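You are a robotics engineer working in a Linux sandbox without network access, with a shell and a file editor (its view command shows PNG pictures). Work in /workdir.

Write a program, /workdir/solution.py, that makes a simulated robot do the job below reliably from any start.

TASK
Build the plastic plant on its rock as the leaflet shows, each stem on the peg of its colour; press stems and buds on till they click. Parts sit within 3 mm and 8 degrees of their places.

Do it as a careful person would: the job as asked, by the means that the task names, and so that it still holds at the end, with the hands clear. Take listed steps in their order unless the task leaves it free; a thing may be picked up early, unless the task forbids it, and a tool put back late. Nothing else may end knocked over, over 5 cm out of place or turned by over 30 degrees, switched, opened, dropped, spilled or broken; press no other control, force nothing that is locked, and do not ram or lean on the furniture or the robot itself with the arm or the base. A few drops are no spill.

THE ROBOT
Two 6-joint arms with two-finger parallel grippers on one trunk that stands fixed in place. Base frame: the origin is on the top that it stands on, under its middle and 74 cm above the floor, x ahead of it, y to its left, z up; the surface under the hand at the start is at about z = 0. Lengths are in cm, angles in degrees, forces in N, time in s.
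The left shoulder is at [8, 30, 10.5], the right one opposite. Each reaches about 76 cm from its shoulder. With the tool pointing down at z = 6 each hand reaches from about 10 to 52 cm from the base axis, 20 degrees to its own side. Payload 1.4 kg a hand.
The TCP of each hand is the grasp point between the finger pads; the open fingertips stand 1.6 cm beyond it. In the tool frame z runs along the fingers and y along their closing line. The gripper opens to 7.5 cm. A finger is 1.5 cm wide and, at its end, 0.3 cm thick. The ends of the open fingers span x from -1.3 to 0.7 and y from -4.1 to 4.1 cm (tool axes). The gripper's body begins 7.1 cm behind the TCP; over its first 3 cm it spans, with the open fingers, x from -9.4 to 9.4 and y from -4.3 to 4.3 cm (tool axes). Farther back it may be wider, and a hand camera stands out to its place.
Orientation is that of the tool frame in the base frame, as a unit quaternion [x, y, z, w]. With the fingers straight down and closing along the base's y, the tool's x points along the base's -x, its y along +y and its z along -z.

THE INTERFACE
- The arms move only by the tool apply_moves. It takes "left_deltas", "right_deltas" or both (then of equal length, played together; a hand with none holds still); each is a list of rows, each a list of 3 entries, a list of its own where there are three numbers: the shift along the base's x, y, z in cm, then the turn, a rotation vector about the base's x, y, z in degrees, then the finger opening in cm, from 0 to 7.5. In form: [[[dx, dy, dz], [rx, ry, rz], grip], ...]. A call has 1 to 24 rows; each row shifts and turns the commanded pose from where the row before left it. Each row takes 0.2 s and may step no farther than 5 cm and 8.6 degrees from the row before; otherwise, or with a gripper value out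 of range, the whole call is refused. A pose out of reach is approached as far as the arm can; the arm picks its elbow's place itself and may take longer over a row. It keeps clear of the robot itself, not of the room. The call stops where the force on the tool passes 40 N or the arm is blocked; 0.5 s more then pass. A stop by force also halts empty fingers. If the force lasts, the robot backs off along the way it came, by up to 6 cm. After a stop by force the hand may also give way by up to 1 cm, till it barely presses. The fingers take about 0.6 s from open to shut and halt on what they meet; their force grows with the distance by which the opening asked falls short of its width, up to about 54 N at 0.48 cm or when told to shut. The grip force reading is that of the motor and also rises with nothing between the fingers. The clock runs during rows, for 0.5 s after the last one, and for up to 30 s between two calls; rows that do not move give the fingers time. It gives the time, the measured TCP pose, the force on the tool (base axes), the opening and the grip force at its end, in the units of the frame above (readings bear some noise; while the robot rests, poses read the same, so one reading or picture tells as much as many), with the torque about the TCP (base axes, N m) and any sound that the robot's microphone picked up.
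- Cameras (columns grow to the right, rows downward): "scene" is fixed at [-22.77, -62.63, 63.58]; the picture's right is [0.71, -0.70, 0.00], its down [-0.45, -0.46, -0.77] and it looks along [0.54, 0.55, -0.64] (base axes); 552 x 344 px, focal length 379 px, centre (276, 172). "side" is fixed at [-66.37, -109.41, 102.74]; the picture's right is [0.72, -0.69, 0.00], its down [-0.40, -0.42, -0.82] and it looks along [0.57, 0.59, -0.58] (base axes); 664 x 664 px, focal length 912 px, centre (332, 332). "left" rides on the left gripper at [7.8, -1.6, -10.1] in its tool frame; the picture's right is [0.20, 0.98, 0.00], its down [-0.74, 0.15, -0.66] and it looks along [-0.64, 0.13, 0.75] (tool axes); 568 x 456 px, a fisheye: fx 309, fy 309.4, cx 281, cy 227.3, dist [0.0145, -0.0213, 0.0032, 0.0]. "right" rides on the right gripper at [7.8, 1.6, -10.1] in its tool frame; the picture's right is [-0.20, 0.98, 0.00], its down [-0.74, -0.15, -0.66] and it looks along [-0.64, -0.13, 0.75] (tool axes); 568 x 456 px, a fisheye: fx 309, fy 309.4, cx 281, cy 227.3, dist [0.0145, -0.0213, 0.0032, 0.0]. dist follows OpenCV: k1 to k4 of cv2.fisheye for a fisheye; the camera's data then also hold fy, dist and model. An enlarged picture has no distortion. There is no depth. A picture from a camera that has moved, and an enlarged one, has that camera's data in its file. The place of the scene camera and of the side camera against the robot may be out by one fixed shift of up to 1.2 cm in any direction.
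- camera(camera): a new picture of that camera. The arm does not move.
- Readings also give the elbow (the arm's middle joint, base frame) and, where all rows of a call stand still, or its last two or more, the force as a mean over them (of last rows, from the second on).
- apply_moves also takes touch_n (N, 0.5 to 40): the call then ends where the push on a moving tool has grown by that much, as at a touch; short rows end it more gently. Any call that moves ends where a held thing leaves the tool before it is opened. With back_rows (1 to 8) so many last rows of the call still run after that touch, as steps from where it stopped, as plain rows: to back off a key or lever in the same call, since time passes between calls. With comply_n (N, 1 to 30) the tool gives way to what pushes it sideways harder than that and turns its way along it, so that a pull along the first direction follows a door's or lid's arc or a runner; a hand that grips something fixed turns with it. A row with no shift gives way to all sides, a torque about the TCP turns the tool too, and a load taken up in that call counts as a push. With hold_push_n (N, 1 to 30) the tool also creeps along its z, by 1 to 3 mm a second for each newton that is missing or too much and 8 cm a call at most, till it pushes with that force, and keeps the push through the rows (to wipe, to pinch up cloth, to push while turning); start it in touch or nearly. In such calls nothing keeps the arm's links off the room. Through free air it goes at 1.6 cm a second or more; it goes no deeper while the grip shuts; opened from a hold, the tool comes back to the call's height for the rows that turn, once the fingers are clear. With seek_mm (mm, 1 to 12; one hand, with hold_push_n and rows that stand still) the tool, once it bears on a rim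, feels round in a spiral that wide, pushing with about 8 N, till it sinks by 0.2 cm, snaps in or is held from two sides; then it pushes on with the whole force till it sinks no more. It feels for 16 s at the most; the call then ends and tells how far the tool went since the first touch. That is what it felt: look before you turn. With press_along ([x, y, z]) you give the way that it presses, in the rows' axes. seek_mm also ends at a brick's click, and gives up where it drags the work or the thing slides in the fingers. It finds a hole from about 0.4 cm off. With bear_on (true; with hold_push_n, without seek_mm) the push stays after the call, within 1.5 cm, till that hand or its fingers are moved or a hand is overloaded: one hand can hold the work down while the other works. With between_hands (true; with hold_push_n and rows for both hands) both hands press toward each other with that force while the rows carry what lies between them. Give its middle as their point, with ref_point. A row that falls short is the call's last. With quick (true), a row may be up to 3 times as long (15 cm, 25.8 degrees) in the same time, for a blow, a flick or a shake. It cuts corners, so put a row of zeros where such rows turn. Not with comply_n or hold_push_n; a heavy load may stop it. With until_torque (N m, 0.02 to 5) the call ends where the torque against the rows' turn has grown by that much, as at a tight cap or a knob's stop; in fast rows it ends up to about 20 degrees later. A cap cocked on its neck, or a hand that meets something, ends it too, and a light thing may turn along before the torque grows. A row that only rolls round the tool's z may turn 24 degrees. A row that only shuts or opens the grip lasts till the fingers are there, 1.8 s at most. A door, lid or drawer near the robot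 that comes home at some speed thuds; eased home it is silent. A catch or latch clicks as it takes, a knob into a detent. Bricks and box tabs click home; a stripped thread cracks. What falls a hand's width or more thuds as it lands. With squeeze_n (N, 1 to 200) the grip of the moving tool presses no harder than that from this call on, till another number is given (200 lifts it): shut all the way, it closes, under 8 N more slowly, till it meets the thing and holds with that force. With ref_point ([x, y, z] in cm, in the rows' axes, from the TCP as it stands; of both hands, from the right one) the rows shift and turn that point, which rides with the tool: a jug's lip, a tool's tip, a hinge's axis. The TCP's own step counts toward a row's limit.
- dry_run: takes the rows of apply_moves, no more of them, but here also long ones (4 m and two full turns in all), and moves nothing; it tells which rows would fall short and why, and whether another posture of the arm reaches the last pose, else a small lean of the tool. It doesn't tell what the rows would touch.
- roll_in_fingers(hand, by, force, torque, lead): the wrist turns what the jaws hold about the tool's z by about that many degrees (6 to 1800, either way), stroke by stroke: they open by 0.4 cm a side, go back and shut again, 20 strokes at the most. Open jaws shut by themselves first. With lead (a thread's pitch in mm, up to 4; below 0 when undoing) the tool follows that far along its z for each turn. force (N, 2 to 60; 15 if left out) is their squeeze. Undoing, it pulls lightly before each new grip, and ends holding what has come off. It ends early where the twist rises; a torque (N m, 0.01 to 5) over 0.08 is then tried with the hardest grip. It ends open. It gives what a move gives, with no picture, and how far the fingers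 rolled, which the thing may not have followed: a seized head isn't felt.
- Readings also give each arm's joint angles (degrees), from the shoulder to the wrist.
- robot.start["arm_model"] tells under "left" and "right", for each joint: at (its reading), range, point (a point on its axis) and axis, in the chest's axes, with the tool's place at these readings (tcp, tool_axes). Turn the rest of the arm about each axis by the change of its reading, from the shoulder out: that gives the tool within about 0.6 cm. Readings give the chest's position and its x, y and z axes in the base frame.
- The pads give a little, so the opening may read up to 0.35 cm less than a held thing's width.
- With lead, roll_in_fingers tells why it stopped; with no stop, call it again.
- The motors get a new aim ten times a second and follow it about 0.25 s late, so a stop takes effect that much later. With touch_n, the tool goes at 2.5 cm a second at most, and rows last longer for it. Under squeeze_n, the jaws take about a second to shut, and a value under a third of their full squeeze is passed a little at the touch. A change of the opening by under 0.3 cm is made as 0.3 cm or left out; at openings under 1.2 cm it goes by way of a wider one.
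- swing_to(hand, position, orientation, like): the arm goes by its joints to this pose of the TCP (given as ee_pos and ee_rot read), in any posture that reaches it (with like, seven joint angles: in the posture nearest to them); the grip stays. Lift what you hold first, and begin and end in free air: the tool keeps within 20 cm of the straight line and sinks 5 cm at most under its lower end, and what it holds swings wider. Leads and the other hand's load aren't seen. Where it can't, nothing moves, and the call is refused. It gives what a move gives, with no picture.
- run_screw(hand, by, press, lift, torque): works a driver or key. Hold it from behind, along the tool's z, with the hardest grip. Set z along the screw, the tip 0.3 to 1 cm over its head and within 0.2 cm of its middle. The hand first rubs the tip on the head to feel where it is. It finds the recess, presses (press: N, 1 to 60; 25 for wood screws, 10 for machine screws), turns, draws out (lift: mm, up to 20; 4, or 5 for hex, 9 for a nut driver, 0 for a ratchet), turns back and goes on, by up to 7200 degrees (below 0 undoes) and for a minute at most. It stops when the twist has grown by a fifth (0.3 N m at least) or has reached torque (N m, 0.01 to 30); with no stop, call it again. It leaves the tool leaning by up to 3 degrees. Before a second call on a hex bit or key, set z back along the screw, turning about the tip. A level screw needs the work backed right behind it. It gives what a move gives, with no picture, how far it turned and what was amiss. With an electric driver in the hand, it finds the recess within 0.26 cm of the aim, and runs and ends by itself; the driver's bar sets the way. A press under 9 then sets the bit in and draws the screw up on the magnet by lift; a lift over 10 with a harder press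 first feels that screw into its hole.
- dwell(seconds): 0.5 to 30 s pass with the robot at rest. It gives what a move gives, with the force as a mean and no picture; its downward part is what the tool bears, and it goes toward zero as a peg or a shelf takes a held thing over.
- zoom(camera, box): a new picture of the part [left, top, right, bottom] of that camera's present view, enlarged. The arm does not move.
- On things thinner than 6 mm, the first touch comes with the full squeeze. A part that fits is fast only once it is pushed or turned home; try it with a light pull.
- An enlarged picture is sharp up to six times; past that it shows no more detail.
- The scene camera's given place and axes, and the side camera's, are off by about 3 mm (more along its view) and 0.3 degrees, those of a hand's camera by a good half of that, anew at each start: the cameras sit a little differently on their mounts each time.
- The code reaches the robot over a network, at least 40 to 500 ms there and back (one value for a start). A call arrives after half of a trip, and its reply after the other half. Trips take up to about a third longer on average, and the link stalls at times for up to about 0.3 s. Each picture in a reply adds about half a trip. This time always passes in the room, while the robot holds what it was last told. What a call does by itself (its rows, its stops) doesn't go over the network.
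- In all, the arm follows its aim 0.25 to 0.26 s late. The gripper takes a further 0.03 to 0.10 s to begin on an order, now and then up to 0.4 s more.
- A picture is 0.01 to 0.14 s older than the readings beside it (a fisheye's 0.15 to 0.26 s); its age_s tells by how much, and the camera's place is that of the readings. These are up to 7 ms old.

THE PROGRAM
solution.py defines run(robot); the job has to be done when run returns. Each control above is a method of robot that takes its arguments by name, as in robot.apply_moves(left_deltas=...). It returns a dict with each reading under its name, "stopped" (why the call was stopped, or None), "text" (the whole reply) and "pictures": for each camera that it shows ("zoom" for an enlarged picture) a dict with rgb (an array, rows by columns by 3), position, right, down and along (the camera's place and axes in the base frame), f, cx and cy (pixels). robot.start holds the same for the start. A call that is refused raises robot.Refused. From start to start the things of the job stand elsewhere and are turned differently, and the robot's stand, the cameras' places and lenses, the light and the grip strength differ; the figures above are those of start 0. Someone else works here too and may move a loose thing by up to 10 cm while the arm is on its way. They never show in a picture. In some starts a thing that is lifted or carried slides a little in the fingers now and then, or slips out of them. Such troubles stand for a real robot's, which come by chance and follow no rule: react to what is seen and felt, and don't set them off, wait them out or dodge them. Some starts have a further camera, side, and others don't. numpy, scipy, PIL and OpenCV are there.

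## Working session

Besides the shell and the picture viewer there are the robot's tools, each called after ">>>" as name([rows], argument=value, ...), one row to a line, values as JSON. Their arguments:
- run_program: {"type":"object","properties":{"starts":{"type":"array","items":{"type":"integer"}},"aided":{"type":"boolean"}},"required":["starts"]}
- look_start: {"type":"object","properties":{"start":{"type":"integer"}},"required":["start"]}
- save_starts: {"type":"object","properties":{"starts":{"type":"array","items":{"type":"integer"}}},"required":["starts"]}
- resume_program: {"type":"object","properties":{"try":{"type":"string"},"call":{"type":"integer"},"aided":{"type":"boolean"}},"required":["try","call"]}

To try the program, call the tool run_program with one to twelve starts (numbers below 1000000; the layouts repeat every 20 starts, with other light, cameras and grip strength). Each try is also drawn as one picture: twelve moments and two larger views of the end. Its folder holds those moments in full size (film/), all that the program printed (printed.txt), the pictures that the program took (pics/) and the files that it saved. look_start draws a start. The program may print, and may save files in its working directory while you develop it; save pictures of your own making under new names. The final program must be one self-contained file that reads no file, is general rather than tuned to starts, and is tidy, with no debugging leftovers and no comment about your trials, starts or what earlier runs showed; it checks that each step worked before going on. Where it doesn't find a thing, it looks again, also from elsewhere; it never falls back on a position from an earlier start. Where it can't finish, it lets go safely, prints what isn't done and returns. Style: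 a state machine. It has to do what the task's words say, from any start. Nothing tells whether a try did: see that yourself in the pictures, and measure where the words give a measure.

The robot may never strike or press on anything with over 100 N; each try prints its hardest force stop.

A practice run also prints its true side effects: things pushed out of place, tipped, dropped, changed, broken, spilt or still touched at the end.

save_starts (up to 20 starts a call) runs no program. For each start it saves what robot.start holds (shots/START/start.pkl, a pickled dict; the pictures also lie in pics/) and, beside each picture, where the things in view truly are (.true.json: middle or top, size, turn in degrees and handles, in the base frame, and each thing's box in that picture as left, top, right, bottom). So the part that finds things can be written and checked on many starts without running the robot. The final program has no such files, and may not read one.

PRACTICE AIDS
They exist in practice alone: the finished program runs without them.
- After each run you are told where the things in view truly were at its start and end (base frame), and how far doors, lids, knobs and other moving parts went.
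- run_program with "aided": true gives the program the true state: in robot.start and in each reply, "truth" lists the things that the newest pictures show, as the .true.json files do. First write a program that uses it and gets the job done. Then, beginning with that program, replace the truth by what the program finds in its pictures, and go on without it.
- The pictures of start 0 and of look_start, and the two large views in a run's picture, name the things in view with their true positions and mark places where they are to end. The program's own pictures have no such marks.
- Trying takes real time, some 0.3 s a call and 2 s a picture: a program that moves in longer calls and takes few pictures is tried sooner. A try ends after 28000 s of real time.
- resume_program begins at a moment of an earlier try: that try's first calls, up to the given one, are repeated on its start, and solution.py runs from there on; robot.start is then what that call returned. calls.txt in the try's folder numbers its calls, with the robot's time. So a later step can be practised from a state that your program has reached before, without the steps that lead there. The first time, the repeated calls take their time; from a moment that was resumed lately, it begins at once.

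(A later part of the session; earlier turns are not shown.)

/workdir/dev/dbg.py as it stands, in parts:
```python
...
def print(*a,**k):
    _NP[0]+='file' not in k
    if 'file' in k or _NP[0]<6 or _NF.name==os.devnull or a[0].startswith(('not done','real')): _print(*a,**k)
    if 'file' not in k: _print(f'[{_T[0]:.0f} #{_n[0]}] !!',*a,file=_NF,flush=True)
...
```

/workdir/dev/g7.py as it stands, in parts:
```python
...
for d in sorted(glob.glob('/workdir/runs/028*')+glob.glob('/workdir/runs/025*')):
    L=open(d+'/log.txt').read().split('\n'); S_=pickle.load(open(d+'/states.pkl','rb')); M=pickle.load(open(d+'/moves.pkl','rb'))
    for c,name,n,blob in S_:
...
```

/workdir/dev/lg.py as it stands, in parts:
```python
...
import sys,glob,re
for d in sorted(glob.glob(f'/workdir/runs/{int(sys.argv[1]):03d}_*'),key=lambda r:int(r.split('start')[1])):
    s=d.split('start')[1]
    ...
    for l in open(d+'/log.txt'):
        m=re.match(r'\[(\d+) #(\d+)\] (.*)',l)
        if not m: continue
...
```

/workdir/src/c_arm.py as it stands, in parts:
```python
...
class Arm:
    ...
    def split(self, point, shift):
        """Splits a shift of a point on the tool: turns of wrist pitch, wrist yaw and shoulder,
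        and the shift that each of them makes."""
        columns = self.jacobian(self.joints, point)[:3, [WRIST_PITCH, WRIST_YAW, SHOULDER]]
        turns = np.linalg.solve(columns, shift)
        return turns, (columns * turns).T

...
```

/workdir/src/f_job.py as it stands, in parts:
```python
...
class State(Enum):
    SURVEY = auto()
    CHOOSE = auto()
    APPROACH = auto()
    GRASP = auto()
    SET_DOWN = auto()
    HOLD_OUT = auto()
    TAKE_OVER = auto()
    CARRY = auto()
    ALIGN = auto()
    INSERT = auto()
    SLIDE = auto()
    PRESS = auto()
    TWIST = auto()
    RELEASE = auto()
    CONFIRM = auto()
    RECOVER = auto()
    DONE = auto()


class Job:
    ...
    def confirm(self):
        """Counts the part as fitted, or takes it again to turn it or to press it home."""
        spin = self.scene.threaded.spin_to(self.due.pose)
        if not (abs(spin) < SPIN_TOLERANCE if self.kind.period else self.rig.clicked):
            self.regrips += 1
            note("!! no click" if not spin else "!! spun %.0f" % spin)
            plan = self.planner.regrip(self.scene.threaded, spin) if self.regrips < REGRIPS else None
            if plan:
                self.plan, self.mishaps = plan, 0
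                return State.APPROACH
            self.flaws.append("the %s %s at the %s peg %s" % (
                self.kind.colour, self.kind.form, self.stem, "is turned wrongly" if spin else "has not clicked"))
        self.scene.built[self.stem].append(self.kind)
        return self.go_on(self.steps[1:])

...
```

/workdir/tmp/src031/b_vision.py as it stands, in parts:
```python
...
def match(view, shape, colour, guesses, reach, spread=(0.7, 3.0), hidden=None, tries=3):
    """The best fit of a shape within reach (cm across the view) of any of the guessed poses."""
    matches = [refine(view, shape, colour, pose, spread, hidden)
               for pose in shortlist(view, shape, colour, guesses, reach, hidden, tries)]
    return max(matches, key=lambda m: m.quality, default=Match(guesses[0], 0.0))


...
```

>>> run_program(starts=[40,43,46,47,49,55])

```text
start 40: the program ran to its end; ended at 2744 s after 1665 calls; force stops 0; side effects: none; picture: runs/037_start40/film.png
truly, at the start (base frame, cm): cast rock base middle [33.0, -8.0, 1.4], turned -90.0 degrees; broad green leaf ring middle [45.0, 8.8, 1.3], turned 90.0 degrees; feathery teal leaf ring middle [45.0, 16.7, 1.3], turned 113.0 degrees; feathery teal leaf ring middle [36.0, 16.7, 1.3], turned 136.0 degrees; red leaf ring middle [33.7, -32.7, 1.3], turned 159.0 degrees; small yellow leaf ring middle [33.8, -40.7, 1.3], turned -178.0 degrees; broad green leaf ring middle [36.0, 24.6, 1.3], turned 101.0 degrees; broad green leaf ring middle [36.0, 8.8, 1.3], turned 124.0 degrees; feathery teal leaf ring middle [27.0, 24.6, 1.3], turned 147.0 degrees; feathery teal leaf ring middle [27.0, 16.7, 1.3], turned 170.0 degrees; red leaf ring middle [12.4, -42.7, 0.9], turned -158.0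 degrees; small yellow leaf ring middle [33.8, -24.7, 1.3], turned -144.0 degrees; broad green leaf ring middle [27.0, 8.8, 1.3], turned 112.0 degrees; red leaf ring middle [26.6, -24.6, 1.3], turned 135.0 degrees; small yellow leaf ring middle [26.7, -32.7, 1.3], turned 158.0 degrees; black plant stem middle [46.0, -40.7, 6.3], turned -90.0 degrees
truly, at the end (base frame, cm): cast rock base middle [33.0, -7.9, 1.4], turned -90.0 degrees; broad green leaf ring middle [33.0, -7.9, 6.3], turned 45.0 degrees; feathery teal leaf ring middle [33.0, -0.9, 8.1], turned 98.0 degrees; feathery teal leaf ring middle [33.0, -0.9, 6.3], turned 111.0 degrees; red leaf ring middle [32.9, -14.9, 6.3], turned -163.0 degrees; small yellow leaf ring middle [32.9, -14.9, 8.1], turned -129.0 degrees; broad green leaf ring middle [33.0, -0.9, 4.5], turned 29.0 degrees; broad green leaf ring middle [33.0, -7.9, 4.5], turned 152.0 degrees; feathery teal leaf ring middle [33.0, -7.9, 9.9], turned 45.0 degrees; feathery teal leaf ring middle [33.0, -7.9, 8.1], turned 140.0 degrees; red leaf ring middle [34.1, -19.1, 1.3], turned 91.0 degrees; small yellow leaf ring middle [35.0, -24.0, 1.3], turned -146.0 degrees; broad green leaf ring middle [32.9, -14.9, 4.5], turned 86.0 degrees; red leaf ring middle [32.9, -1.0, 9.9], turned -134.0 degrees; small yellow leaf ring middle [33.0, -0.9, 11.7], turned 100.0 degrees; black plant stem middle [33.0, -0.9, 7.7], turned -27.0 degrees
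align: injected slip
align: injected slip
grasp: the part is not seen in the fingers
grasp: the part is not seen in the fingers
grasp: the part is not seen in the fingers
not done at the brown peg: red ring, yellow ring, pink bud
not done: the green ring at the brown peg is turned wrongly
real time 2926 cpu 153

start 43: the program ran to its end; ended at 2275 s after 1324 calls; force stops 0; side effects: none; picture: runs/037_start43/film.png
truly, at the start (base frame, cm): cast rock base middle [33.0, 2.0, 1.4], turned -90.0 degrees; broad green leaf ring middle [45.0, 18.8, 1.3], turned 90.0 degrees; feathery teal leaf ring middle [45.0, 26.7, 1.3], turned 113.0 degrees; feathery teal leaf ring middle [36.0, 26.7, 1.3], turned 136.0 degrees; red leaf ring middle [33.7, -22.7, 1.3], turned 159.0 degrees; small yellow leaf ring middle [33.8, -30.7, 1.3], turned -178.0 degrees; broad green leaf ring middle [36.0, 34.6, 1.3], turned 101.0 degrees; broad green leaf ring middle [36.0, 18.8, 1.3], turned 124.0 degrees; feathery teal leaf ring middle [27.0, 34.6, 1.3], turned 147.0 degrees; feathery teal leaf ring middle [27.0, 26.7, 1.3], turned 170.0 degrees; red leaf ring middle [16.2, -30.4, 0.9], turned -34.0 degrees; small yellow leaf ring middle [33.8, -14.7, 1.3], turned -144.0 degrees; broad green leaf ring middle [27.0, 18.8, 1.3], turned 112.0 degrees; red leaf ring middle [26.6, -14.6, 1.3], turned 135.0 degrees; small yellow leaf ring middle [26.7, -22.7, 1.3], turned 158.0 degrees; black plant stem middle [46.0, -30.7, 6.3], turned -90.0 degrees
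truly, at the end (base frame, cm): cast rock base middle [33.0, 2.0, 1.4], turned -90.0 degrees; broad green leaf ring middle [33.0, 2.1, 4.5], turned 91.0 degrees; feathery teal leaf ring middle [32.9, 9.0, 8.1], turned 81.0 degrees; feathery teal leaf ring middle [32.9, 9.1, 6.3], turned 114.0 degrees; red leaf ring middle [32.9, 2.0, 11.7], turned -145.0 degrees; small yellow leaf ring middle [33.0, 2.1, 13.5], turned -135.0 degrees; broad green leaf ring middle [36.0, 34.6, 1.3], turned 101.0 degrees; broad green leaf ring middle [33.0, 2.0, 6.3], turned 115.0 degrees; feathery teal leaf ring middle [32.9, 2.0, 8.1], turned 79.0 degrees; feathery teal leaf ring middle [33.0, 2.1, 9.9], turned 106.0 degrees; red leaf ring middle [16.2, -30.4, 0.9], turned -34.0 degrees; small yellow leaf ring middle [33.0, 9.0, 11.7], turned -124.0 degrees; broad green leaf ring middle [32.9, 9.0, 4.5], turned 93.0 degrees; red leaf ring middle [32.8, 9.0, 9.9], turned 140.0 degrees; small yellow leaf ring middle [26.7, -22.7, 1.3], turned 158.0 degrees; black plant stem middle [32.9, 9.0, 7.7], turned -31.0 degrees
approach: the part is not where it was
grasp: the fingers did not close on the part
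choose: no hand can take the part
choose: no hand can take the part
choose: no hand can take the part
not done at the white peg: white stem, green ring, red ring, yellow ring, orange bud
real time 2527 cpu 215

start 46: the program ran to its end; ended at 2906 s after 1722 calls; force stops 0; side effects: none; picture: runs/037_start46/film.png
truly, at the start (base frame, cm): cast rock base middle [33.0, 22.0, 1.4], turned -90.0 degrees; broad green leaf ring middle [45.0, 38.8, 1.3], turned 90.0 degrees; feathery teal leaf ring middle [45.0, 46.7, 1.3], turned 113.0 degrees; feathery teal leaf ring middle [36.0, 46.7, 1.3], turned 136.0 degrees; red leaf ring middle [33.7, -2.7, 1.3], turned 159.0 degrees; small yellow leaf ring middle [33.8, -10.7, 1.3], turned -178.0 degrees; broad green leaf ring middle [36.0, 54.6, 1.3], turned 101.0 degrees; broad green leaf ring middle [36.0, 38.8, 1.3], turned 124.0 degrees; feathery teal leaf ring middle [27.0, 54.6, 1.3], turned 147.0 degrees; feathery teal leaf ring middle [27.0, 46.7, 1.3], turned 170.0 degrees; red leaf ring middle [9.8, -12.0, 0.9], turned 20.0 degrees; small yellow leaf ring middle [33.8, 5.3, 1.3], turned -144.0 degrees; broad green leaf ring middle [27.0, 38.8, 1.3], turned 112.0 degrees; red leaf ring middle [26.6, 5.4, 1.3], turned 135.0 degrees; small yellow leaf ring middle [26.7, -2.7, 1.3], turned 158.0 degrees; black plant stem middle [46.0, -10.7, 6.3], turned -90.0 degrees
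truly, at the end (base frame, cm): cast rock base middle [33.0, 22.0, 1.4], turned -90.0 degrees; broad green leaf ring middle [33.0, 22.0, 6.3], turned 58.0 degrees; feathery teal leaf ring middle [33.0, 22.0, 11.7], turned 103.0 degrees; feathery teal leaf ring middle [36.0, 46.7, 1.3], turned 136.0 degrees; red leaf ring middle [41.8, 14.8, 0.9], turned 54.0 degrees; small yellow leaf ring middle [33.8, 5.2, 1.3], turned -166.0 degrees; broad green leaf ring middle [33.0, 22.0, 4.5], turned 30.0 degrees; broad green leaf ring middle [33.0, 15.0, 4.5], turned 90.0 degrees; feathery teal leaf ring middle [33.0, 22.0, 8.1], turned 72.0 degrees; feathery teal leaf ring middle [33.0, 22.0, 9.9], turned 140.0 degrees; red leaf ring middle [32.9, 22.0, 13.5], turned 164.0 degrees; small yellow leaf ring middle [33.0, 15.0, 8.1], turned -176.0 degrees; broad green leaf ring middle [27.0, 38.8, 1.3], turned 112.0 degrees; red leaf ring middle [32.9, 15.1, 6.3], turned 140.0 degrees; small yellow leaf ring middle [44.5, 30.6, 1.1], turned -43.0 degrees; black plant stem middle [38.0, 33.3, 1.8], turned -48.0 degrees
align: injected slip
approach: the part is not where it was
approach: the part is not where it was
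approach: the part is not where it was
approach: the part is not where it was
not done at the black peg: black stem, green ring, teal ring, teal ring, red ring, yellow ring, purple bud
not done at the brown peg: yellow ring, pink bud
real time 3118 cpu 314

start 47: the program ran to its end; ended at 2697 s after 1404 calls; force stops 0; side effects: none; picture: runs/037_start47/film.png
truly, at the start (base frame, cm): cast rock base middle [33.0, -3.0, 1.4], turned -90.0 degrees; broad green leaf ring middle [45.0, 13.8, 1.3], turned 90.0 degrees; feathery teal leaf ring middle [45.0, 21.7, 1.3], turned 113.0 degrees; feathery teal leaf ring middle [36.0, 21.7, 1.3], turned 136.0 degrees; red leaf ring middle [33.7, -27.7, 1.3], turned 159.0 degrees; small yellow leaf ring middle [33.8, -35.7, 1.3], turned -178.0 degrees; broad green leaf ring middle [36.0, 29.6, 1.3], turned 101.0 degrees; broad green leaf ring middle [36.0, 13.8, 1.3], turned 124.0 degrees; feathery teal leaf ring middle [27.0, 29.6, 1.3], turned 147.0 degrees; feathery teal leaf ring middle [27.0, 21.7, 1.3], turned 170.0 degrees; red leaf ring middle [26.5, -41.7, 1.0], turned -149.0 degrees; small yellow leaf ring middle [33.8, -19.7, 1.3], turned -144.0 degrees; broad green leaf ring middle [27.0, 13.8, 1.3], turned 112.0 degrees; red leaf ring middle [26.6, -19.6, 1.3], turned 135.0 degrees; small yellow leaf ring middle [26.7, -27.7, 1.3], turned 158.0 degrees; black plant stem middle [46.0, -35.7, 6.3], turned -90.0 degrees
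truly, at the end (base frame, cm): cast rock base middle [33.0, -3.0, 1.4], turned -90.0 degrees; broad green leaf ring middle [33.0, -3.0, 6.3], turned 56.0 degrees; feathery teal leaf ring middle [33.0, 4.0, 8.1], turned 79.0 degrees; feathery teal leaf ring middle [33.0, 4.0, 6.3], turned 114.0 degrees; red leaf ring middle [33.0, -2.9, 11.7], turned 113.0 degrees; small yellow leaf ring middle [32.9, 4.0, 11.7], turned -124.0 degrees; broad green leaf ring middle [33.0, -3.0, 4.5], turned 29.0 degrees; broad green leaf ring middle [32.9, 4.0, 4.5], turned 90.0 degrees; feathery teal leaf ring middle [33.0, -3.0, 9.9], turned 45.0 degrees; feathery teal leaf ring middle [33.0, -3.0, 8.1], turned 140.0 degrees; red leaf ring middle [33.1, 4.0, 9.9], turned -14.0 degrees; small yellow leaf ring middle [33.0, -10.0, 8.1], turned -129.0 degrees; broad green leaf ring middle [33.0, -10.0, 4.5], turned 10.0 degrees; red leaf ring middle [32.9, -10.0, 6.3], turned 141.0 degrees; small yellow leaf ring middle [33.0, -3.0, 13.5], turned -142.0 degrees; black plant stem middle [33.0, 4.0, 7.7], turned -104.0 degrees
carry: injected slip
carry: the black stem's tip is not in sight
carry: injected slip
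carry: injected slip
carry: injected slip
not done at the black peg: purple bud
real time 3013 cpu 154

start 49: the program ran to its end; ended at 2118 s after 1253 calls; force stops 0; side effects: none; picture: runs/037_start49/film.png
truly, at the start (base frame, cm): cast rock base middle [33.0, 2.0, 1.4], turned -90.0 degrees; broad green leaf ring middle [45.0, 18.8, 1.3], turned 90.0 degrees; feathery teal leaf ring middle [45.0, 26.7, 1.3], turned 113.0 degrees; feathery teal leaf ring middle [36.0, 26.7, 1.3], turned 136.0 degrees; red leaf ring middle [33.7, -22.7, 1.3], turned 159.0 degrees; small yellow leaf ring middle [33.8, -30.7, 1.3], turned -178.0 degrees; broad green leaf ring middle [36.0, 34.6, 1.3], turned 101.0 degrees; broad green leaf ring middle [36.0, 18.8, 1.3], turned 124.0 degrees; feathery teal leaf ring middle [27.0, 34.6, 1.3], turned 147.0 degrees; feathery teal leaf ring middle [27.0, 26.7, 1.3], turned 170.0 degrees; red leaf ring middle [26.6, -30.7, 1.3], turned -167.0 degrees; small yellow leaf ring middle [33.8, -14.7, 1.3], turned -144.0 degrees; broad green leaf ring middle [27.0, 18.8, 1.3], turned 112.0 degrees; red leaf ring middle [26.6, -14.6, 1.3], turned 135.0 degrees; small yellow leaf ring middle [26.7, -22.7, 1.3], turned 158.0 degrees; black plant stem middle [46.0, -30.7, 6.3], turned -90.0 degrees
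truly, at the end (base frame, cm): cast rock base middle [33.0, 2.0, 1.4], turned -90.0 degrees; broad green leaf ring middle [33.0, 1.9, 6.3], turned 55.0 degrees; feathery teal leaf ring middle [32.9, 9.0, 8.1], turned 79.0 degrees; feathery teal leaf ring middle [33.0, 9.0, 6.3], turned 116.0 degrees; red leaf ring middle [36.2, -15.6, 1.3], turned 178.0 degrees; small yellow leaf ring middle [33.5, -30.8, 1.3], turned -179.0 degrees; broad green leaf ring middle [36.0, 34.6, 1.3], turned 101.0 degrees; broad green leaf ring middle [33.0, 9.0, 4.5], turned 89.0 degrees; feathery teal leaf ring middle [33.0, 2.0, 9.9], turned 44.0 degrees; feathery teal leaf ring middle [33.0, 2.0, 8.1], turned 140.0 degrees; red leaf ring middle [26.6, -30.7, 1.3], turned -167.0 degrees; small yellow leaf ring middle [33.1, 2.0, 13.5], turned -135.0 degrees; broad green leaf ring middle [33.0, 2.0, 4.5], turned 90.0 degrees; red leaf ring middle [32.8, 2.0, 11.7], turned 165.0 degrees; small yellow leaf ring middle [26.7, -22.7, 1.3], turned 158.0 degrees; black plant stem middle [33.0, 9.0, 7.7], turned -30.0 degrees
align: injected slip
recover: the part is not seen in the fingers
recover: the part is not seen in the fingers
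recover: the part is not seen in the fingers
recover: the part is not seen in the fingers
not done at the white peg: white stem, green ring, red ring, yellow ring, orange bud
not done at the black peg: red ring, yellow ring, purple bud
not done at the brown peg: yellow ring, pink bud
real time 2167 cpu 117

start 55: the program ran to its end; ended at 2739 s after 1576 calls; force stops 0; side effects: none; picture: runs/037_start55/film.png
truly, at the start (base frame, cm): cast rock base middle [33.0, 7.0, 1.4], turned -90.0 degrees; broad green leaf ring middle [45.0, 23.8, 1.3], turned 90.0 degrees; feathery teal leaf ring middle [45.0, 31.7, 1.3], turned 113.0 degrees; feathery teal leaf ring middle [36.0, 31.7, 1.3], turned 136.0 degrees; red leaf ring middle [33.7, -17.7, 1.3], turned 159.0 degrees; small yellow leaf ring middle [33.8, -25.7, 1.3], turned -178.0 degrees; broad green leaf ring middle [36.0, 39.6, 1.3], turned 101.0 degrees; broad green leaf ring middle [36.0, 23.8, 1.3], turned 124.0 degrees; feathery teal leaf ring middle [27.0, 39.6, 1.3], turned 147.0 degrees; feathery teal leaf ring middle [27.0, 31.7, 1.3], turned 170.0 degrees; red leaf ring middle [26.6, -25.7, 1.3], turned -167.0 degrees; small yellow leaf ring middle [33.8, -9.7, 1.3], turned -144.0 degrees; broad green leaf ring middle [27.0, 23.8, 1.3], turned 112.0 degrees; red leaf ring middle [26.6, -9.6, 1.3], turned 135.0 degrees; small yellow leaf ring middle [26.7, -17.7, 1.3], turned 158.0 degrees; black plant stem middle [46.0, -25.7, 6.3], turned -90.0 degrees
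truly, at the end (base frame, cm): cast rock base middle [32.6, 7.0, 1.4], turned -93.0 degrees; broad green leaf ring middle [32.6, 7.1, 8.1], turned 56.0 degrees; feathery teal leaf ring middle [32.9, 14.0, 8.1], turned 79.0 degrees; feathery teal leaf ring middle [32.9, 14.0, 6.3], turned 116.0 degrees; red leaf ring middle [32.5, 7.0, 13.5], turned 165.0 degrees; small yellow leaf ring middle [33.8, -25.8, 1.3], turned -178.0 degrees; broad green leaf ring middle [32.6, 7.0, 4.5], turned 29.0 degrees; broad green leaf ring middle [32.9, 14.0, 4.5], turned 89.0 degrees; feathery teal leaf ring middle [32.6, 7.0, 9.9], turned 81.0 degrees; feathery teal leaf ring middle [32.6, 7.0, 11.7], turned 106.0 degrees; red leaf ring middle [26.6, -25.8, 1.3], turned -167.0 degrees; small yellow leaf ring middle [18.2, 9.0, 0.9], turned 101.0 degrees; broad green leaf ring middle [32.7, 7.0, 6.3], turned 90.0 degrees; red leaf ring middle [32.9, 14.0, 9.9], turned -168.0 degrees; small yellow leaf ring middle [33.0, 14.1, 11.7], turned -169.0 degrees; black plant stem middle [33.0, 14.0, 7.7], turned -37.0 degrees
align: injected slip
choose: no hand can take the part
choose: no hand can take the part
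choose: no hand can take the part
grasp: the fingers did not close on the part
not done at the white peg: white stem, green ring, red ring, yellow ring, orange bud
not done at the brown peg: yellow ring, pink bud
real time 3011 cpu 304
```

```bash
cd /workdir/dev; cat > dl.py <<'E'
# what happened after each drop: dl.py RUN [starts]
import sys,glob,re
for d in sorted(glob.glob(f'/workdir/runs/{int(sys.argv[1]):03d}_*'),key=lambda r:int(r.split('start')[1])):
    s=d.split('start')[1]
    if sys.argv[2:] and s not in sys.argv[2:]: continue
    out=[]; on=False; last=None; rep=0; step=''
    def add(x,n):
        global last,rep
        if x==last: out.append('"'); return
        last=x; out.append(f' {x}#{n}')
    for l in open(d+'/log.txt'):
        m=re.match(r'\[(\d+) #(\d+)\] (.*)',l)
        if not m: continue
        t,n,x=m.groups(); w=x.split()
        if w[0]=='APPROACH': step=w[1][:2]+'<'+w[2][:2]
        if x.startswith('!! DROP'): on=True; out.append(f'\n  {step} '+re.sub(r'[. ]+',' ',x[8:])+f'#{n}:'); last=None; continue
        if x.startswith('!! ') and not on and not any(k in x for k in('no click','real time','not done')): on=True; out.append(f'\n  ({step})')
        if not on: continue
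        if w[0]=='APPROACH': add('A'+w[3][0].upper()+re.sub(r'\s+',' ',re.sub(r'(\.\d)\d*',r'\1',x[x.index('['):x.index(']')+1]))+x.split('pitch ')[1].replace(' spot','*').strip(),n)
        elif w[0]=='!!' and 'injected' not in x and 'not done' not in x and 'real' not in x: add('<'+x[3:44]+'>',n)
        elif w[0] in('HOLD_OUT','TAKE_OVER','TWIST'): add(w[0],n)
        elif w[0]=='check': add('c'+w[1]+'/'+w[-1],n)
        elif w[0]=='CONFIRM': add('CONF',n); conf=True
        elif w[0]=='CHOOSE' and last=='CONF': on=False
    print(s,''.join(out))
E
python3 dl.py 37 | cut -c1-900
```

```text
40 
  br<br brown [34 -7 3 ]#74: c0.75/0#82 CONF#82
  (wh<gr) <spun 4>#93 AR[ 33.0 -14.5 3.7]22#93 c0.95/-0#94 TWIST#95 c0.95/-4#96 CONF#96
  br<gr green [33 -7 17 ]#121: c0.50/-9#155 CONF#155 <spun 9>#155 AR[33.0 -7.5 5.5]58#155 c0.70/-1#156 <grasp: the part is not seen in the finger>#157 c0.66/-10#158 CONF#158 <spun 10>#158 AR[33.0 -7.5 5.5]58#158 c0.71/-0#159 <grasp: the part is not seen in the finger>#160 c0.66/-10#161 CONF#161 <spun 10>#161 AR[33.0 -7.5 5.5]58#161 c0.71/-1#162 <grasp: the part is not seen in the finger>#163 c0.68/-10#164 CONF#164 <spun 10>#164 AR[33.0 -7.5 5.5]58#164 c0.71/-1#165 <grasp: the part is not seen in the finger>#166 c0.70/-11#167 CONF#167 <spun 11>#167 AL[35.9 17.0 0.4 ]22#167 c0.83/-4#176 CONF#176
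  bl<re red [33 -1 15 ]#227: c0.98/-9#256 CONF#256 <spun 9>#256 AL[33.0 -0.5 9.1]22#256 c0.98/0#257 TWIST#258 c0.98/1#259 CONF#259
  br<re red [ 34 -13 18 ]#262: AR[ 34.8 -19.3 2.2]-20#278 <grasp: the fingers did not close on the p>#279 AR[ 35.1 -19.0 2.2]-0#300 <grasp: the fingers did not close on the p>#301 <choose: no hand can take the part>#316"""""" AR[ 34.4 -40.5 0.4]22#424 c0.98/1#435 CONF#435
  bl<ye yellow [33 -1 16 ]#438: AR[14.1 -8.8 0.4]22#445 c0.98/0#454 CONF#454
43 
  (wh<wh) <approach: the part is not where it was>#39 AR[ 52.3 -20.2 1.0]88#74 AR[ 52.8 -20.0 -0.0]80#75 <grasp: the fingers did not close on the p>#76 AR[ 45.7 -21.7 1.0]88#108 <choose: no hand can take the part>#109 AR[ 45.8 -21.8 1.0]88#138 <choose: no hand can take the part>#139 AR[ 45.7 -21.8 1.0]88#170 <choose: no hand can take the part>#171 AR[ 45.8 -21.7 1.0]88#202 <choose: no hand can take the part>#203 AR[ 46.5 -29.6 0.4]22#203
  bl<bl black [34 11 4 ]#210: c0.97/0#225 CONF#225
  bl<gr green [33 10 16 ]#237: AL[27.1 19.1 0.4]22#259 c0.93/-1#272 CONF#272
  (br<gr) <grasp: the part is not seen in the finger>#285 HOLD_OUT#286 TAKE_OVER#287 c0.57/0#299 CONF#299
  bl<te teal [33 9 15 ]#304: c0.85/-2#332 CONF#332
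  br<pi pink [33 2 17 ]#419: AR[ 16.7 -11.4 1.1]78#421 c0.95/0#434 CONF#434 <no click>#434 AL[32.9 2.5 14.5]22#434 c0.89/0#435 c0.92/0#437 CONF#437
46 
  bl<bl black [34 29 4 ]#50: AR[ 30.6 -50.3 2.2]-85#81 <approach: the part is not where it was>#82 AR[ 33.4 -50.4 2.3]-85#111 <approach: the part is not where it was>#112 AR[ 33.6 -50.7 1.9]-85#142 <approach: the part is not where it was>#143 AR[ 34.8 -52.9 2.4]-85#175 <approach: the part is not where it was>#176 AR[ 32.1 -51.4 1.1 ]-85#204 <approach: the part is not where it was>#205 AR[ 33.8 -51.1 1.5 ]-85#234 <approach: the part is not where it was>#235 c0.26/0#286 c0.36/0#287 <choose: no black stem is in sight>#287 c0.27/0#339 c0.35/0#340 <choose: no black stem is in sight>#340 AR[ 34.8 -52.8 2.4]-85#373 <approach: the part is not where it was>#374 AL[46.2 5.1 0.4 ]22#374 c0.72/0#385 CONF#385
  br<te teal [33 22 17 ]#423: AL[27.5 46.2 0.4 ]22#434 c0.69/-0#445 CONF#445
  wh<re red [35 19 19 ]#456: AL[27.5 5.4 0.4 ]22#464 c0.93/-1#477 CONF#477
  br<re red [34 22 16 ]#484: c0.98/-0#507 CONF#507
  wh<ye yellow [27 30 20 ]#509: AL[34.5 5.3 0.4 ]22#516 c0.98/-1#527 CONF#527
  (br<ye) <carry: the brown stem's tip is not in sig>#530"
  br<ye yellow [27 30 19 ]#532: AL[34.6 33.5 2.2]-20#539 HOLD_OUT#541 TAKE_OVER#542 <cannot go on as held>#545 AL[34.7 5.5 0.6]22#545 <carry: the brown stem's tip is not in sig>#548""""" AL[ 40.2 -12.3 0.4]30#558 c0.89/0#571 CONF#571
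47 
  bl<bl black [ 42 -25 8 ]#55: AR[ 39.2 -33.3 1.4]65#91 AR[ 39.2 -33.7 0.9]65#92 HOLD_OUT#94 TAKE_OVER#95 <carry: the black stem's tip is not in sig>#99 c0.98/0#111 CONF#111
  br<gr green [39 3 14 ]#160: AL[42.8 5.5 0.4 ]22#183 c0.49/1#194 CONF#194
  bl<te teal [45 22 12 ]#210: AL[43.9 21.8 0.4 ]22#231 c0.61/-1#244 CONF#244
  wh<re red [ 33 -10 13 ]#275: AR[ 26.6 -19.4 0.4 ]22#292 c0.96/2#307 CONF#307
  (bl<re) <choose: no hand can take the part>#316 AR[ 32.9 -15.8 0.8]38#333 c0.96/-1#342 CONF#342
  bl<pu purple [ 41 -11 13 ]#385: <choose: no hand can take the part>#389"""""""" AR[ 41.4 -30.0 1.0]50#421 c0.83/0#434 CONF#434 <no click>#434 AR[32.8 -2.9 14.5]22#434 c0.81/0#435 c0.88/0#437 CONF#437
49 
  wh<wh white [33 -5 4 ]#49: <recover: the part is not seen in the fing>#50"""""""" AR[ 46.1 -31.2 0.4]22#58 c0.97/0#69 CONF#69
  bl<gr green [34 17 7 ]#83: AL[35.4 18.4 0.4 ]22#105 c0.93/-0#114 CONF#114
  (br<te) <grasp: the left arm fell short of its aim>#157 AL[26.0 27.1 0.4]22#174
  br<te teal [30 20 11 ]#177: AL[29.9 21.4 0.4]22#190 c0.82/-0#203 CONF#203
  br<te teal [33 2 17 ]#208: c0.63/-9#233 CONF#233 <spun 9>#233 AL[33.1 1.5 9.1]22#233 c0.65/0#234 TWIST#235 c0.64/-15#236 CONF#236 <spun 15>#236 AL[33.1 1.5 9.1]22#236 c0.62/-0#237 TWIST#238 c0.67/-8#239 CONF#239 <spun 8>#239 AL[33.1 1.5 9.1]22#239 c0.64/0#240 TWIST#241 c0.67/-7#242 CONF#242 <spun 7>#242 AL[33.1 1.5 9.1]22#242 c0.65/0#243 TWIST#244 c0.67/-1#245 CONF#245
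  (bl<re) <approach: the left arm fell short of its >#245 AL[ 27.2 -15.3 0.4 ]22#253 <approach: the left arm fell short of its >#253 AL[ 27.1 -15.2 0.4 ]22#261 <approach: the left arm fell short of its >#261 AL[ 27.1 -15.2 0.4 ]22#269 <approach: the left arm fell short of its >#269 AL[ 27.1 -15.3 0.4 ]22#277 <approach: the left arm fell short of its >#277 AL[ 27.2 -15.2 0.4 ]22#285 <approach: the left arm fell short of its >#285 AL[ 27.1 -15.3 0.4 ]22#293 <approach: the left arm fell short of its >#293 AL[ 27.1 -15.3 0.4 ]22#301 <approach: the left arm fell short of its >#301 AL[ 27.1 -15.2 0.4 ]22#309 <approach: the left arm fell short of its >#309 AL[ 27.1 -15.2 0.4 ]22#317 <approach: the left arm fell short of its >#317 AR[ 33.8 -23.0 0.4 ]22#317
  br<re red [ 37 -13 13 ]#320: AR[ 27.0 -15.3 0.4 ]22#325 c0.97/1#334 CONF#334
  br<ye yellow [33 2 16 ]#339: AR[ 33.8 -31.1 0.4 ]22#343 <carry: the brown stem's tip is not in sig>#346""""""""
55 
  wh<wh white [33 0 4 ]#45: <choose: no hand can take the part>#78"" AL[21.6 37.9 1.2]88#175 <grasp: the fingers did not close on the p>#176 <choose: no hand can take the part>#206 AL[49.1 16.7 2.1]80#235 <grasp: the fingers did not close on the p>#236 AL[49.4 16.5 2.0]80#266 <grasp: the fingers did not close on the p>#267 AL[50.0 14.7 1.6]80#297 AL[50.0 15.6 2.0]-85#298 AL[51.9 16.9 3.1]78#299 <choose: no hand can take the part>#300 AR[ 46.4 -25.3 0.4 ]30#300 c0.99/0#313 CONF#313
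  br<gr green [32 7 16 ]#338: AL[26.7 24.0 0.4]22#355 c0.70/-1#370 CONF#370
  bl<te teal [32 14 14 ]#395: c0.68/4#422 CONF#422 <spun -4>#422 AL[32.5 14.2 7.3]22#422 c0.68/0#423 TWIST#424 c0.68/-1#425 CONF#425
  (br<te) <spun 7>#434 AL[32.7 7.2 7.3]58#434 c0.61/-1#435 <grasp: the part is not seen in the finger>#436 c0.80/1#437 CONF#437
  bl<ye yellow [27 30 19 ]#470: AL[ 26.9 -17.7 0.4 ]22#476 c0.97/1#489 CONF#489
  (br<ye) <cannot go on as held>#495 AL[17.7 9. 0. ]22#495 <carry: the brown stem's tip is not in sig>#498"""""""" AR[ 39.2 -17.7 1.1]65*#514 AR[ 33.0 -16.4 1.3]78#516 AR[ 32.8 -16.8 1.2 ]68#517 c1.00/0#528 CONF#528 <no click>#528 AL[32.5 14.2 12.7]22#528 c0.87/0#529 c0.89/0#531 CONF#531
```

```bash
cd /workdir; ls; wc -l src/*.py solution.py; cat b.sh; ls dev; cat dev/dbg.py dev/t_drop.py
```

```text
b.sh
dev
pics
runs
shots
solution.py
src
start0
tmp
   216 src/a_head.py
   249 src/b_vision.py
   320 src/c_arm.py
   521 src/d_plan.py
   322 src/e_find.py
   488 src/f_job.py
  2251 solution.py
  4367 total
#!/bin/bash
cd /workdir; cat src/a_head.py src/b_vision.py src/c_arm.py src/d_plan.py src/e_find.py "$@" dev/dbg.py > solution.py; python3 -c "import solution"
a2.py
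a3.py
a4.py
a5.py
a6.py
a7.py
a8.py
b1.py
b2.py
b3.py
b4.py
b5.py
c1.py
c2.py
c3.py
c4.py
dbg.py
dl.py
e1.py
e10.py
e11.py
e12.py
e13.py
e14.py
e15.py
e2.py
e3.py
e4.py
e5.py
e6.py
e7.py
e8.py
e9.py
ed.py
f1.py
f2.py
f3.py
f4.py
f5.py
fake.py
fr.py
fv.py
g1.py
g10.py
g11.py
g2.py
g3.py
g4.py
g5.py
g6.py
g7.py
g8.py
g9.py
h1.py
kin.py
lg.py
m2.py
m3.py
mont.py
mv.py
np1.py
np2.py
np3.py
np4.py
plot.py
resume.txt
s1.py
shapes.py
sp.py
st.py
sv.py
t1.py
t2.py
t3.py
t4.py
t5.py
t6.py
t_drop.py
t_guard.py
t_swing.py
v0.py
v1.py
w1.py
x1.py
x2.py
x3.py
x4.py
xlib.py
zs.py

# ---------------- development only ----------------
import pickle, os, time
np.set_printoptions(precision=2,suppress=True,linewidth=200)
LOG=[]; VIEWS=[]; _n=[0]
def _draw(view,shape,pose,hidden,col):
    pts,_=view.outline(shape,pose,hidden,2.0)
    if len(pts):
        u=np.round(view.project(pose@pts)).astype(int); view.dbg[u[:,1],u[:,0]]=col
_vinit=View.__init__
def _vi(self,picture,pose,cast=1.0):
    _vinit(self,picture,pose,cast)
    if np.isscalar(cast): return
    self.dbg=picture['rgb'].copy(); _n[0]+=1; self.n=_n[0]
    self.meta={k:(v if k!='rgb' else v.shape) for k,v in picture.items()}; self.meta['cast']=cast
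    VIEWS.append(dict(n=self.n,meta=self.meta,cam=(pose.p,pose.R)))
    os.makedirs('v',exist_ok=True); cv2.imwrite(f'v/raw_{self.n:03d}.png',picture['rgb'][...,::-1])
View.__init__=_vi
_match=match
def match(view,shape,colour,guesses,reach,spread=(0.7,3.0),hidden=None,tries=3):
    m=_match(view,shape,colour,guesses,reach,spread,hidden,tries)
    _draw(view,shape,m.pose,hidden,(255,0,255) if colour not in('purple','pink','red') else (0,255,0))
    view.k=getattr(view,'k',0)+1
    if view.k<8: cv2.putText(view.dbg,f'{view.n} {colour} {m.quality:.2f}',(3,16*view.k),0,.55,(255,255,0),1)
    cv2.imwrite(f'v/fit_{view.n:03d}.jpg',view.dbg[...,::-1],[1,92])
    P=lambda p:(p.p,p.R)
    LOG.append(dict(n=view.n,meta=view.meta,cam=P(view.pose),colour=colour,pieces=shape.pieces if len(shape.pieces)<5 else None,guesses=[P(g) for g in guesses],reach=reach,spread=spread,hidden=hidden.pieces if hidden else None,pose=P(m.pose),q=m.quality))
    return m
_send=Rig.send
MOVES=[]; REP=[]
def _s(self,a,aims,rest=0,**o):
    b=(a.aim.copy(),a.motors.copy())
    try: _send(self,a,aims,rest,**o)
    finally: MOVES.append(dict(side=a.side,aim0=b[0],m0=b[1],aims=np.array(aims),aim=a.aim.copy(),m=a.motors.copy(),force=a.force.copy(),width=a.width,n=_n[0]))
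_settle=Rig.settle
def _st(self,a):
    if abs(a.motors-a.aim).max()>1.2: note('astray',a.side,a.motors-a.aim)
    _settle(self,a)
Rig.settle=_st
Rig.send=_s
_T=[0]; _NF=open(os.devnull,'w')
def note(*a): print(f'[{_T[0]:.0f} #{_n[0]}]',*a,file=_NF,flush=True)
import io
STATES=[]; _CALLS=[0]
_SHARED={**{'K'+k:v for k,v in KINDS.items()},**{'D'+k:v for k,v in DISCS.items()}}; _IDS={id(v):k for k,v in _SHARED.items()}
class _P(pickle.Pickler):
    def persistent_id(s,o):
        if id(o) in _IDS: return _IDS[id(o)]
        if type(o).__name__=='W': return 'robot'
        if isinstance(o,np.ndarray) and o.dtype==np.uint8 and o.ndim==3: return 'img%d,%d'%o.shape[:2]
    def reducer_override(s,o):
        if isinstance(o,type) and globals().get(o.__name__) is o and o.__module__==__name__: return eval,('__import__("builtins")._CLS["%s"]'%o.__name__,)
        return NotImplemented
def load_state(blob,robot=None):
    import builtins; builtins._CLS=globals()
    class U(pickle.Unpickler):
        def persistent_load(s,k): return robot if k=='robot' else np.zeros((*eval(k[3:]),3),np.uint8) if k[:3]=='img' else _SHARED[k]
    j=U(io.BytesIO(blob)).load()
    if not hasattr(j.planner,'failed'): j.planner.failed=[]
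    if not hasattr(j,'regrips'): j.regrips=0; j.flaws=[]
    if not hasattr(j.scene,'brush'): j.scene.brush=0
    for a in j.rig.arms:
        if not hasattr(a,'cast'): a.cast=np.ones(3)
        if not hasattr(a,'load'): a.load=j.__dict__.get('load') if j.plan and j.plan.arm is a else None
    return j
def _trace(name):
    f=getattr(Job,name)
    def g(self):
        note(name.upper(),*(self.steps[0] if self.steps and name in('approach',) else ()),*((self.arm.side,self.plan.part.pose.p,'pitch %.0f'%np.degrees(np.arcsin(-(swing(self.plan.part.pose.axis,UP)@self.plan.tool.R)[2,0])),'spot' if self.plan.spot else '') if name=='approach' else ()))
        if name in('choose','carry','survey','release','recover','press','grasp','hold_out','take_over'):
            b=io.BytesIO(); _P(b).dump(self); STATES.append((_CALLS[0],name,_n[0],b.getvalue())); note('call',_CALLS[0]) if name=='choose' else 0
        return f(self)
    setattr(Job,name,g)
if 'Job' in globals():
    for _s_ in State:
        if _s_.name!='DONE': _trace(_s_.name.lower())
_print=print; _NP=[0]
def print(*a,**k):
    _NP[0]+='file' not in k
    if 'file' in k or _NP[0]<6 or _NF.name==os.devnull or a[0].startswith(('not done','real')): _print(*a,**k)
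    if 'file' not in k: _print(f'[{_T[0]:.0f} #{_n[0]}] !!',*a,file=_NF,flush=True)
_SKIP=('left_','right_','chest','t:')
def _wrap_robot(robot):
    am=robot.apply_moves
    def f(**kw):
        r=am(**kw); _T[0]=r['t']; REP.append({k:v for k,v in r.items() if k not in('pictures','text')}); ex=[l for l in r['text'].split('\n') if not(l.startswith(_SKIP) or 'joints allow' in l) and l.strip()]
        if ex or r['stopped']: note('   >>',r['stopped'],ex)
        return r
    class W:
        def __getattr__(s,k):
            _CALLS[0]+=k in('apply_moves','camera','zoom','swing_to','dry_run')
            return f if k=='apply_moves' else getattr(robot,k)
    return W()
_run=run
def run(robot):
    global _NF
    t=time.time(); _NF=open('log.txt','w')
    try:
        if robot.start.get('t',0)>1 or 'right_ee_pos' not in robot.start:
            head,*code=open('/workdir/dev/resume.txt').read().split('\n'); d,call=head.split(); _CALLS[0]=int(call)
            c,name,_n[0],blob=[s for s in pickle.load(open(f'/workdir/runs/{d}/states.pkl','rb')) if s[0]==int(call)][-1]
            j=load_state(blob,_wrap_robot(robot)); env=dict(globals(),j=j,state=State[name.upper()])
            for a in j.rig.arms:
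                if (a.cast==1).all():
                    pic=dict(a.picture); pic['rgb']=cv2.imread(f'/workdir/shots/x') if 0 else cv2.imread(f'/workdir/runs/{d}/pics/000_{a.side}.png')[...,::-1].copy(); a.cast=View(pic,a.mount).cast_on(fingers(7.49),Pose(np.zeros(3)))
            exec('\n'.join(code),env); j.run(env['state'])
        else: _run(_wrap_robot(robot))
    finally:
        pickle.dump(STATES,open('states.pkl','wb'))
        pickle.dump(REP,open('rep.pkl','wb')); pickle.dump(LOG,open('fits.pkl','wb')); pickle.dump(MOVES,open('moves.pkl','wb')); pickle.dump(VIEWS,open('views.pkl','wb')); print('real time',round(time.time()-t),'cpu',round(time.process_time()))

_rng=np.random.default_rng(int(time.time()*1000)%100000); _D=dict(n=None,left=None,job=None); P_DROP=0.4
_choose=Job.choose
def _ch(self):
    if _D['n']!=len(self.steps):
        _D.update(n=len(self.steps),job=self,left=int(_rng.integers(6,95)) if _rng.random()<P_DROP else None)
    return _choose(self)
Job.choose=_ch
_send2=Rig.send
def _sd(self,arm,aims,rest=0,**o):
    j=_D['job']
    if arm.load is None or _D['left'] is None or j.scene.threaded or o or len(aims)<4: return _send2(self,arm,aims,rest,**o)
    aims=arm.in_steps(aims)
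    if len(aims)<=_D['left']:
        _D['left']-=len(aims); return _send2(self,arm,aims,rest)
    k=max(1,_D['left']); _D['left']=None
    if k>20: _send2(self,arm,aims[:k-12]); aims=aims[k-12:]; k=12
    aims=(aims+[aims[-1]]*3)[:k+3]; aims+=[aims[-1]]
    rows=arm.rows_for(aims)
    for r in rows[k:]: r[2]=min(7.5,arm.width+2.2)
    self.take_in(arm,self.robot.apply_moves(**{arm.side+'_deltas':rows}),aims[-1])
    note('!! DROP',arm.load.kind.colour,(arm.tool@arm.load.pose.p).round(0))
    _send2(self,arm,[arm.aim],rest=4)
    raise Trouble('injected slip')
Rig.send=_sd
```

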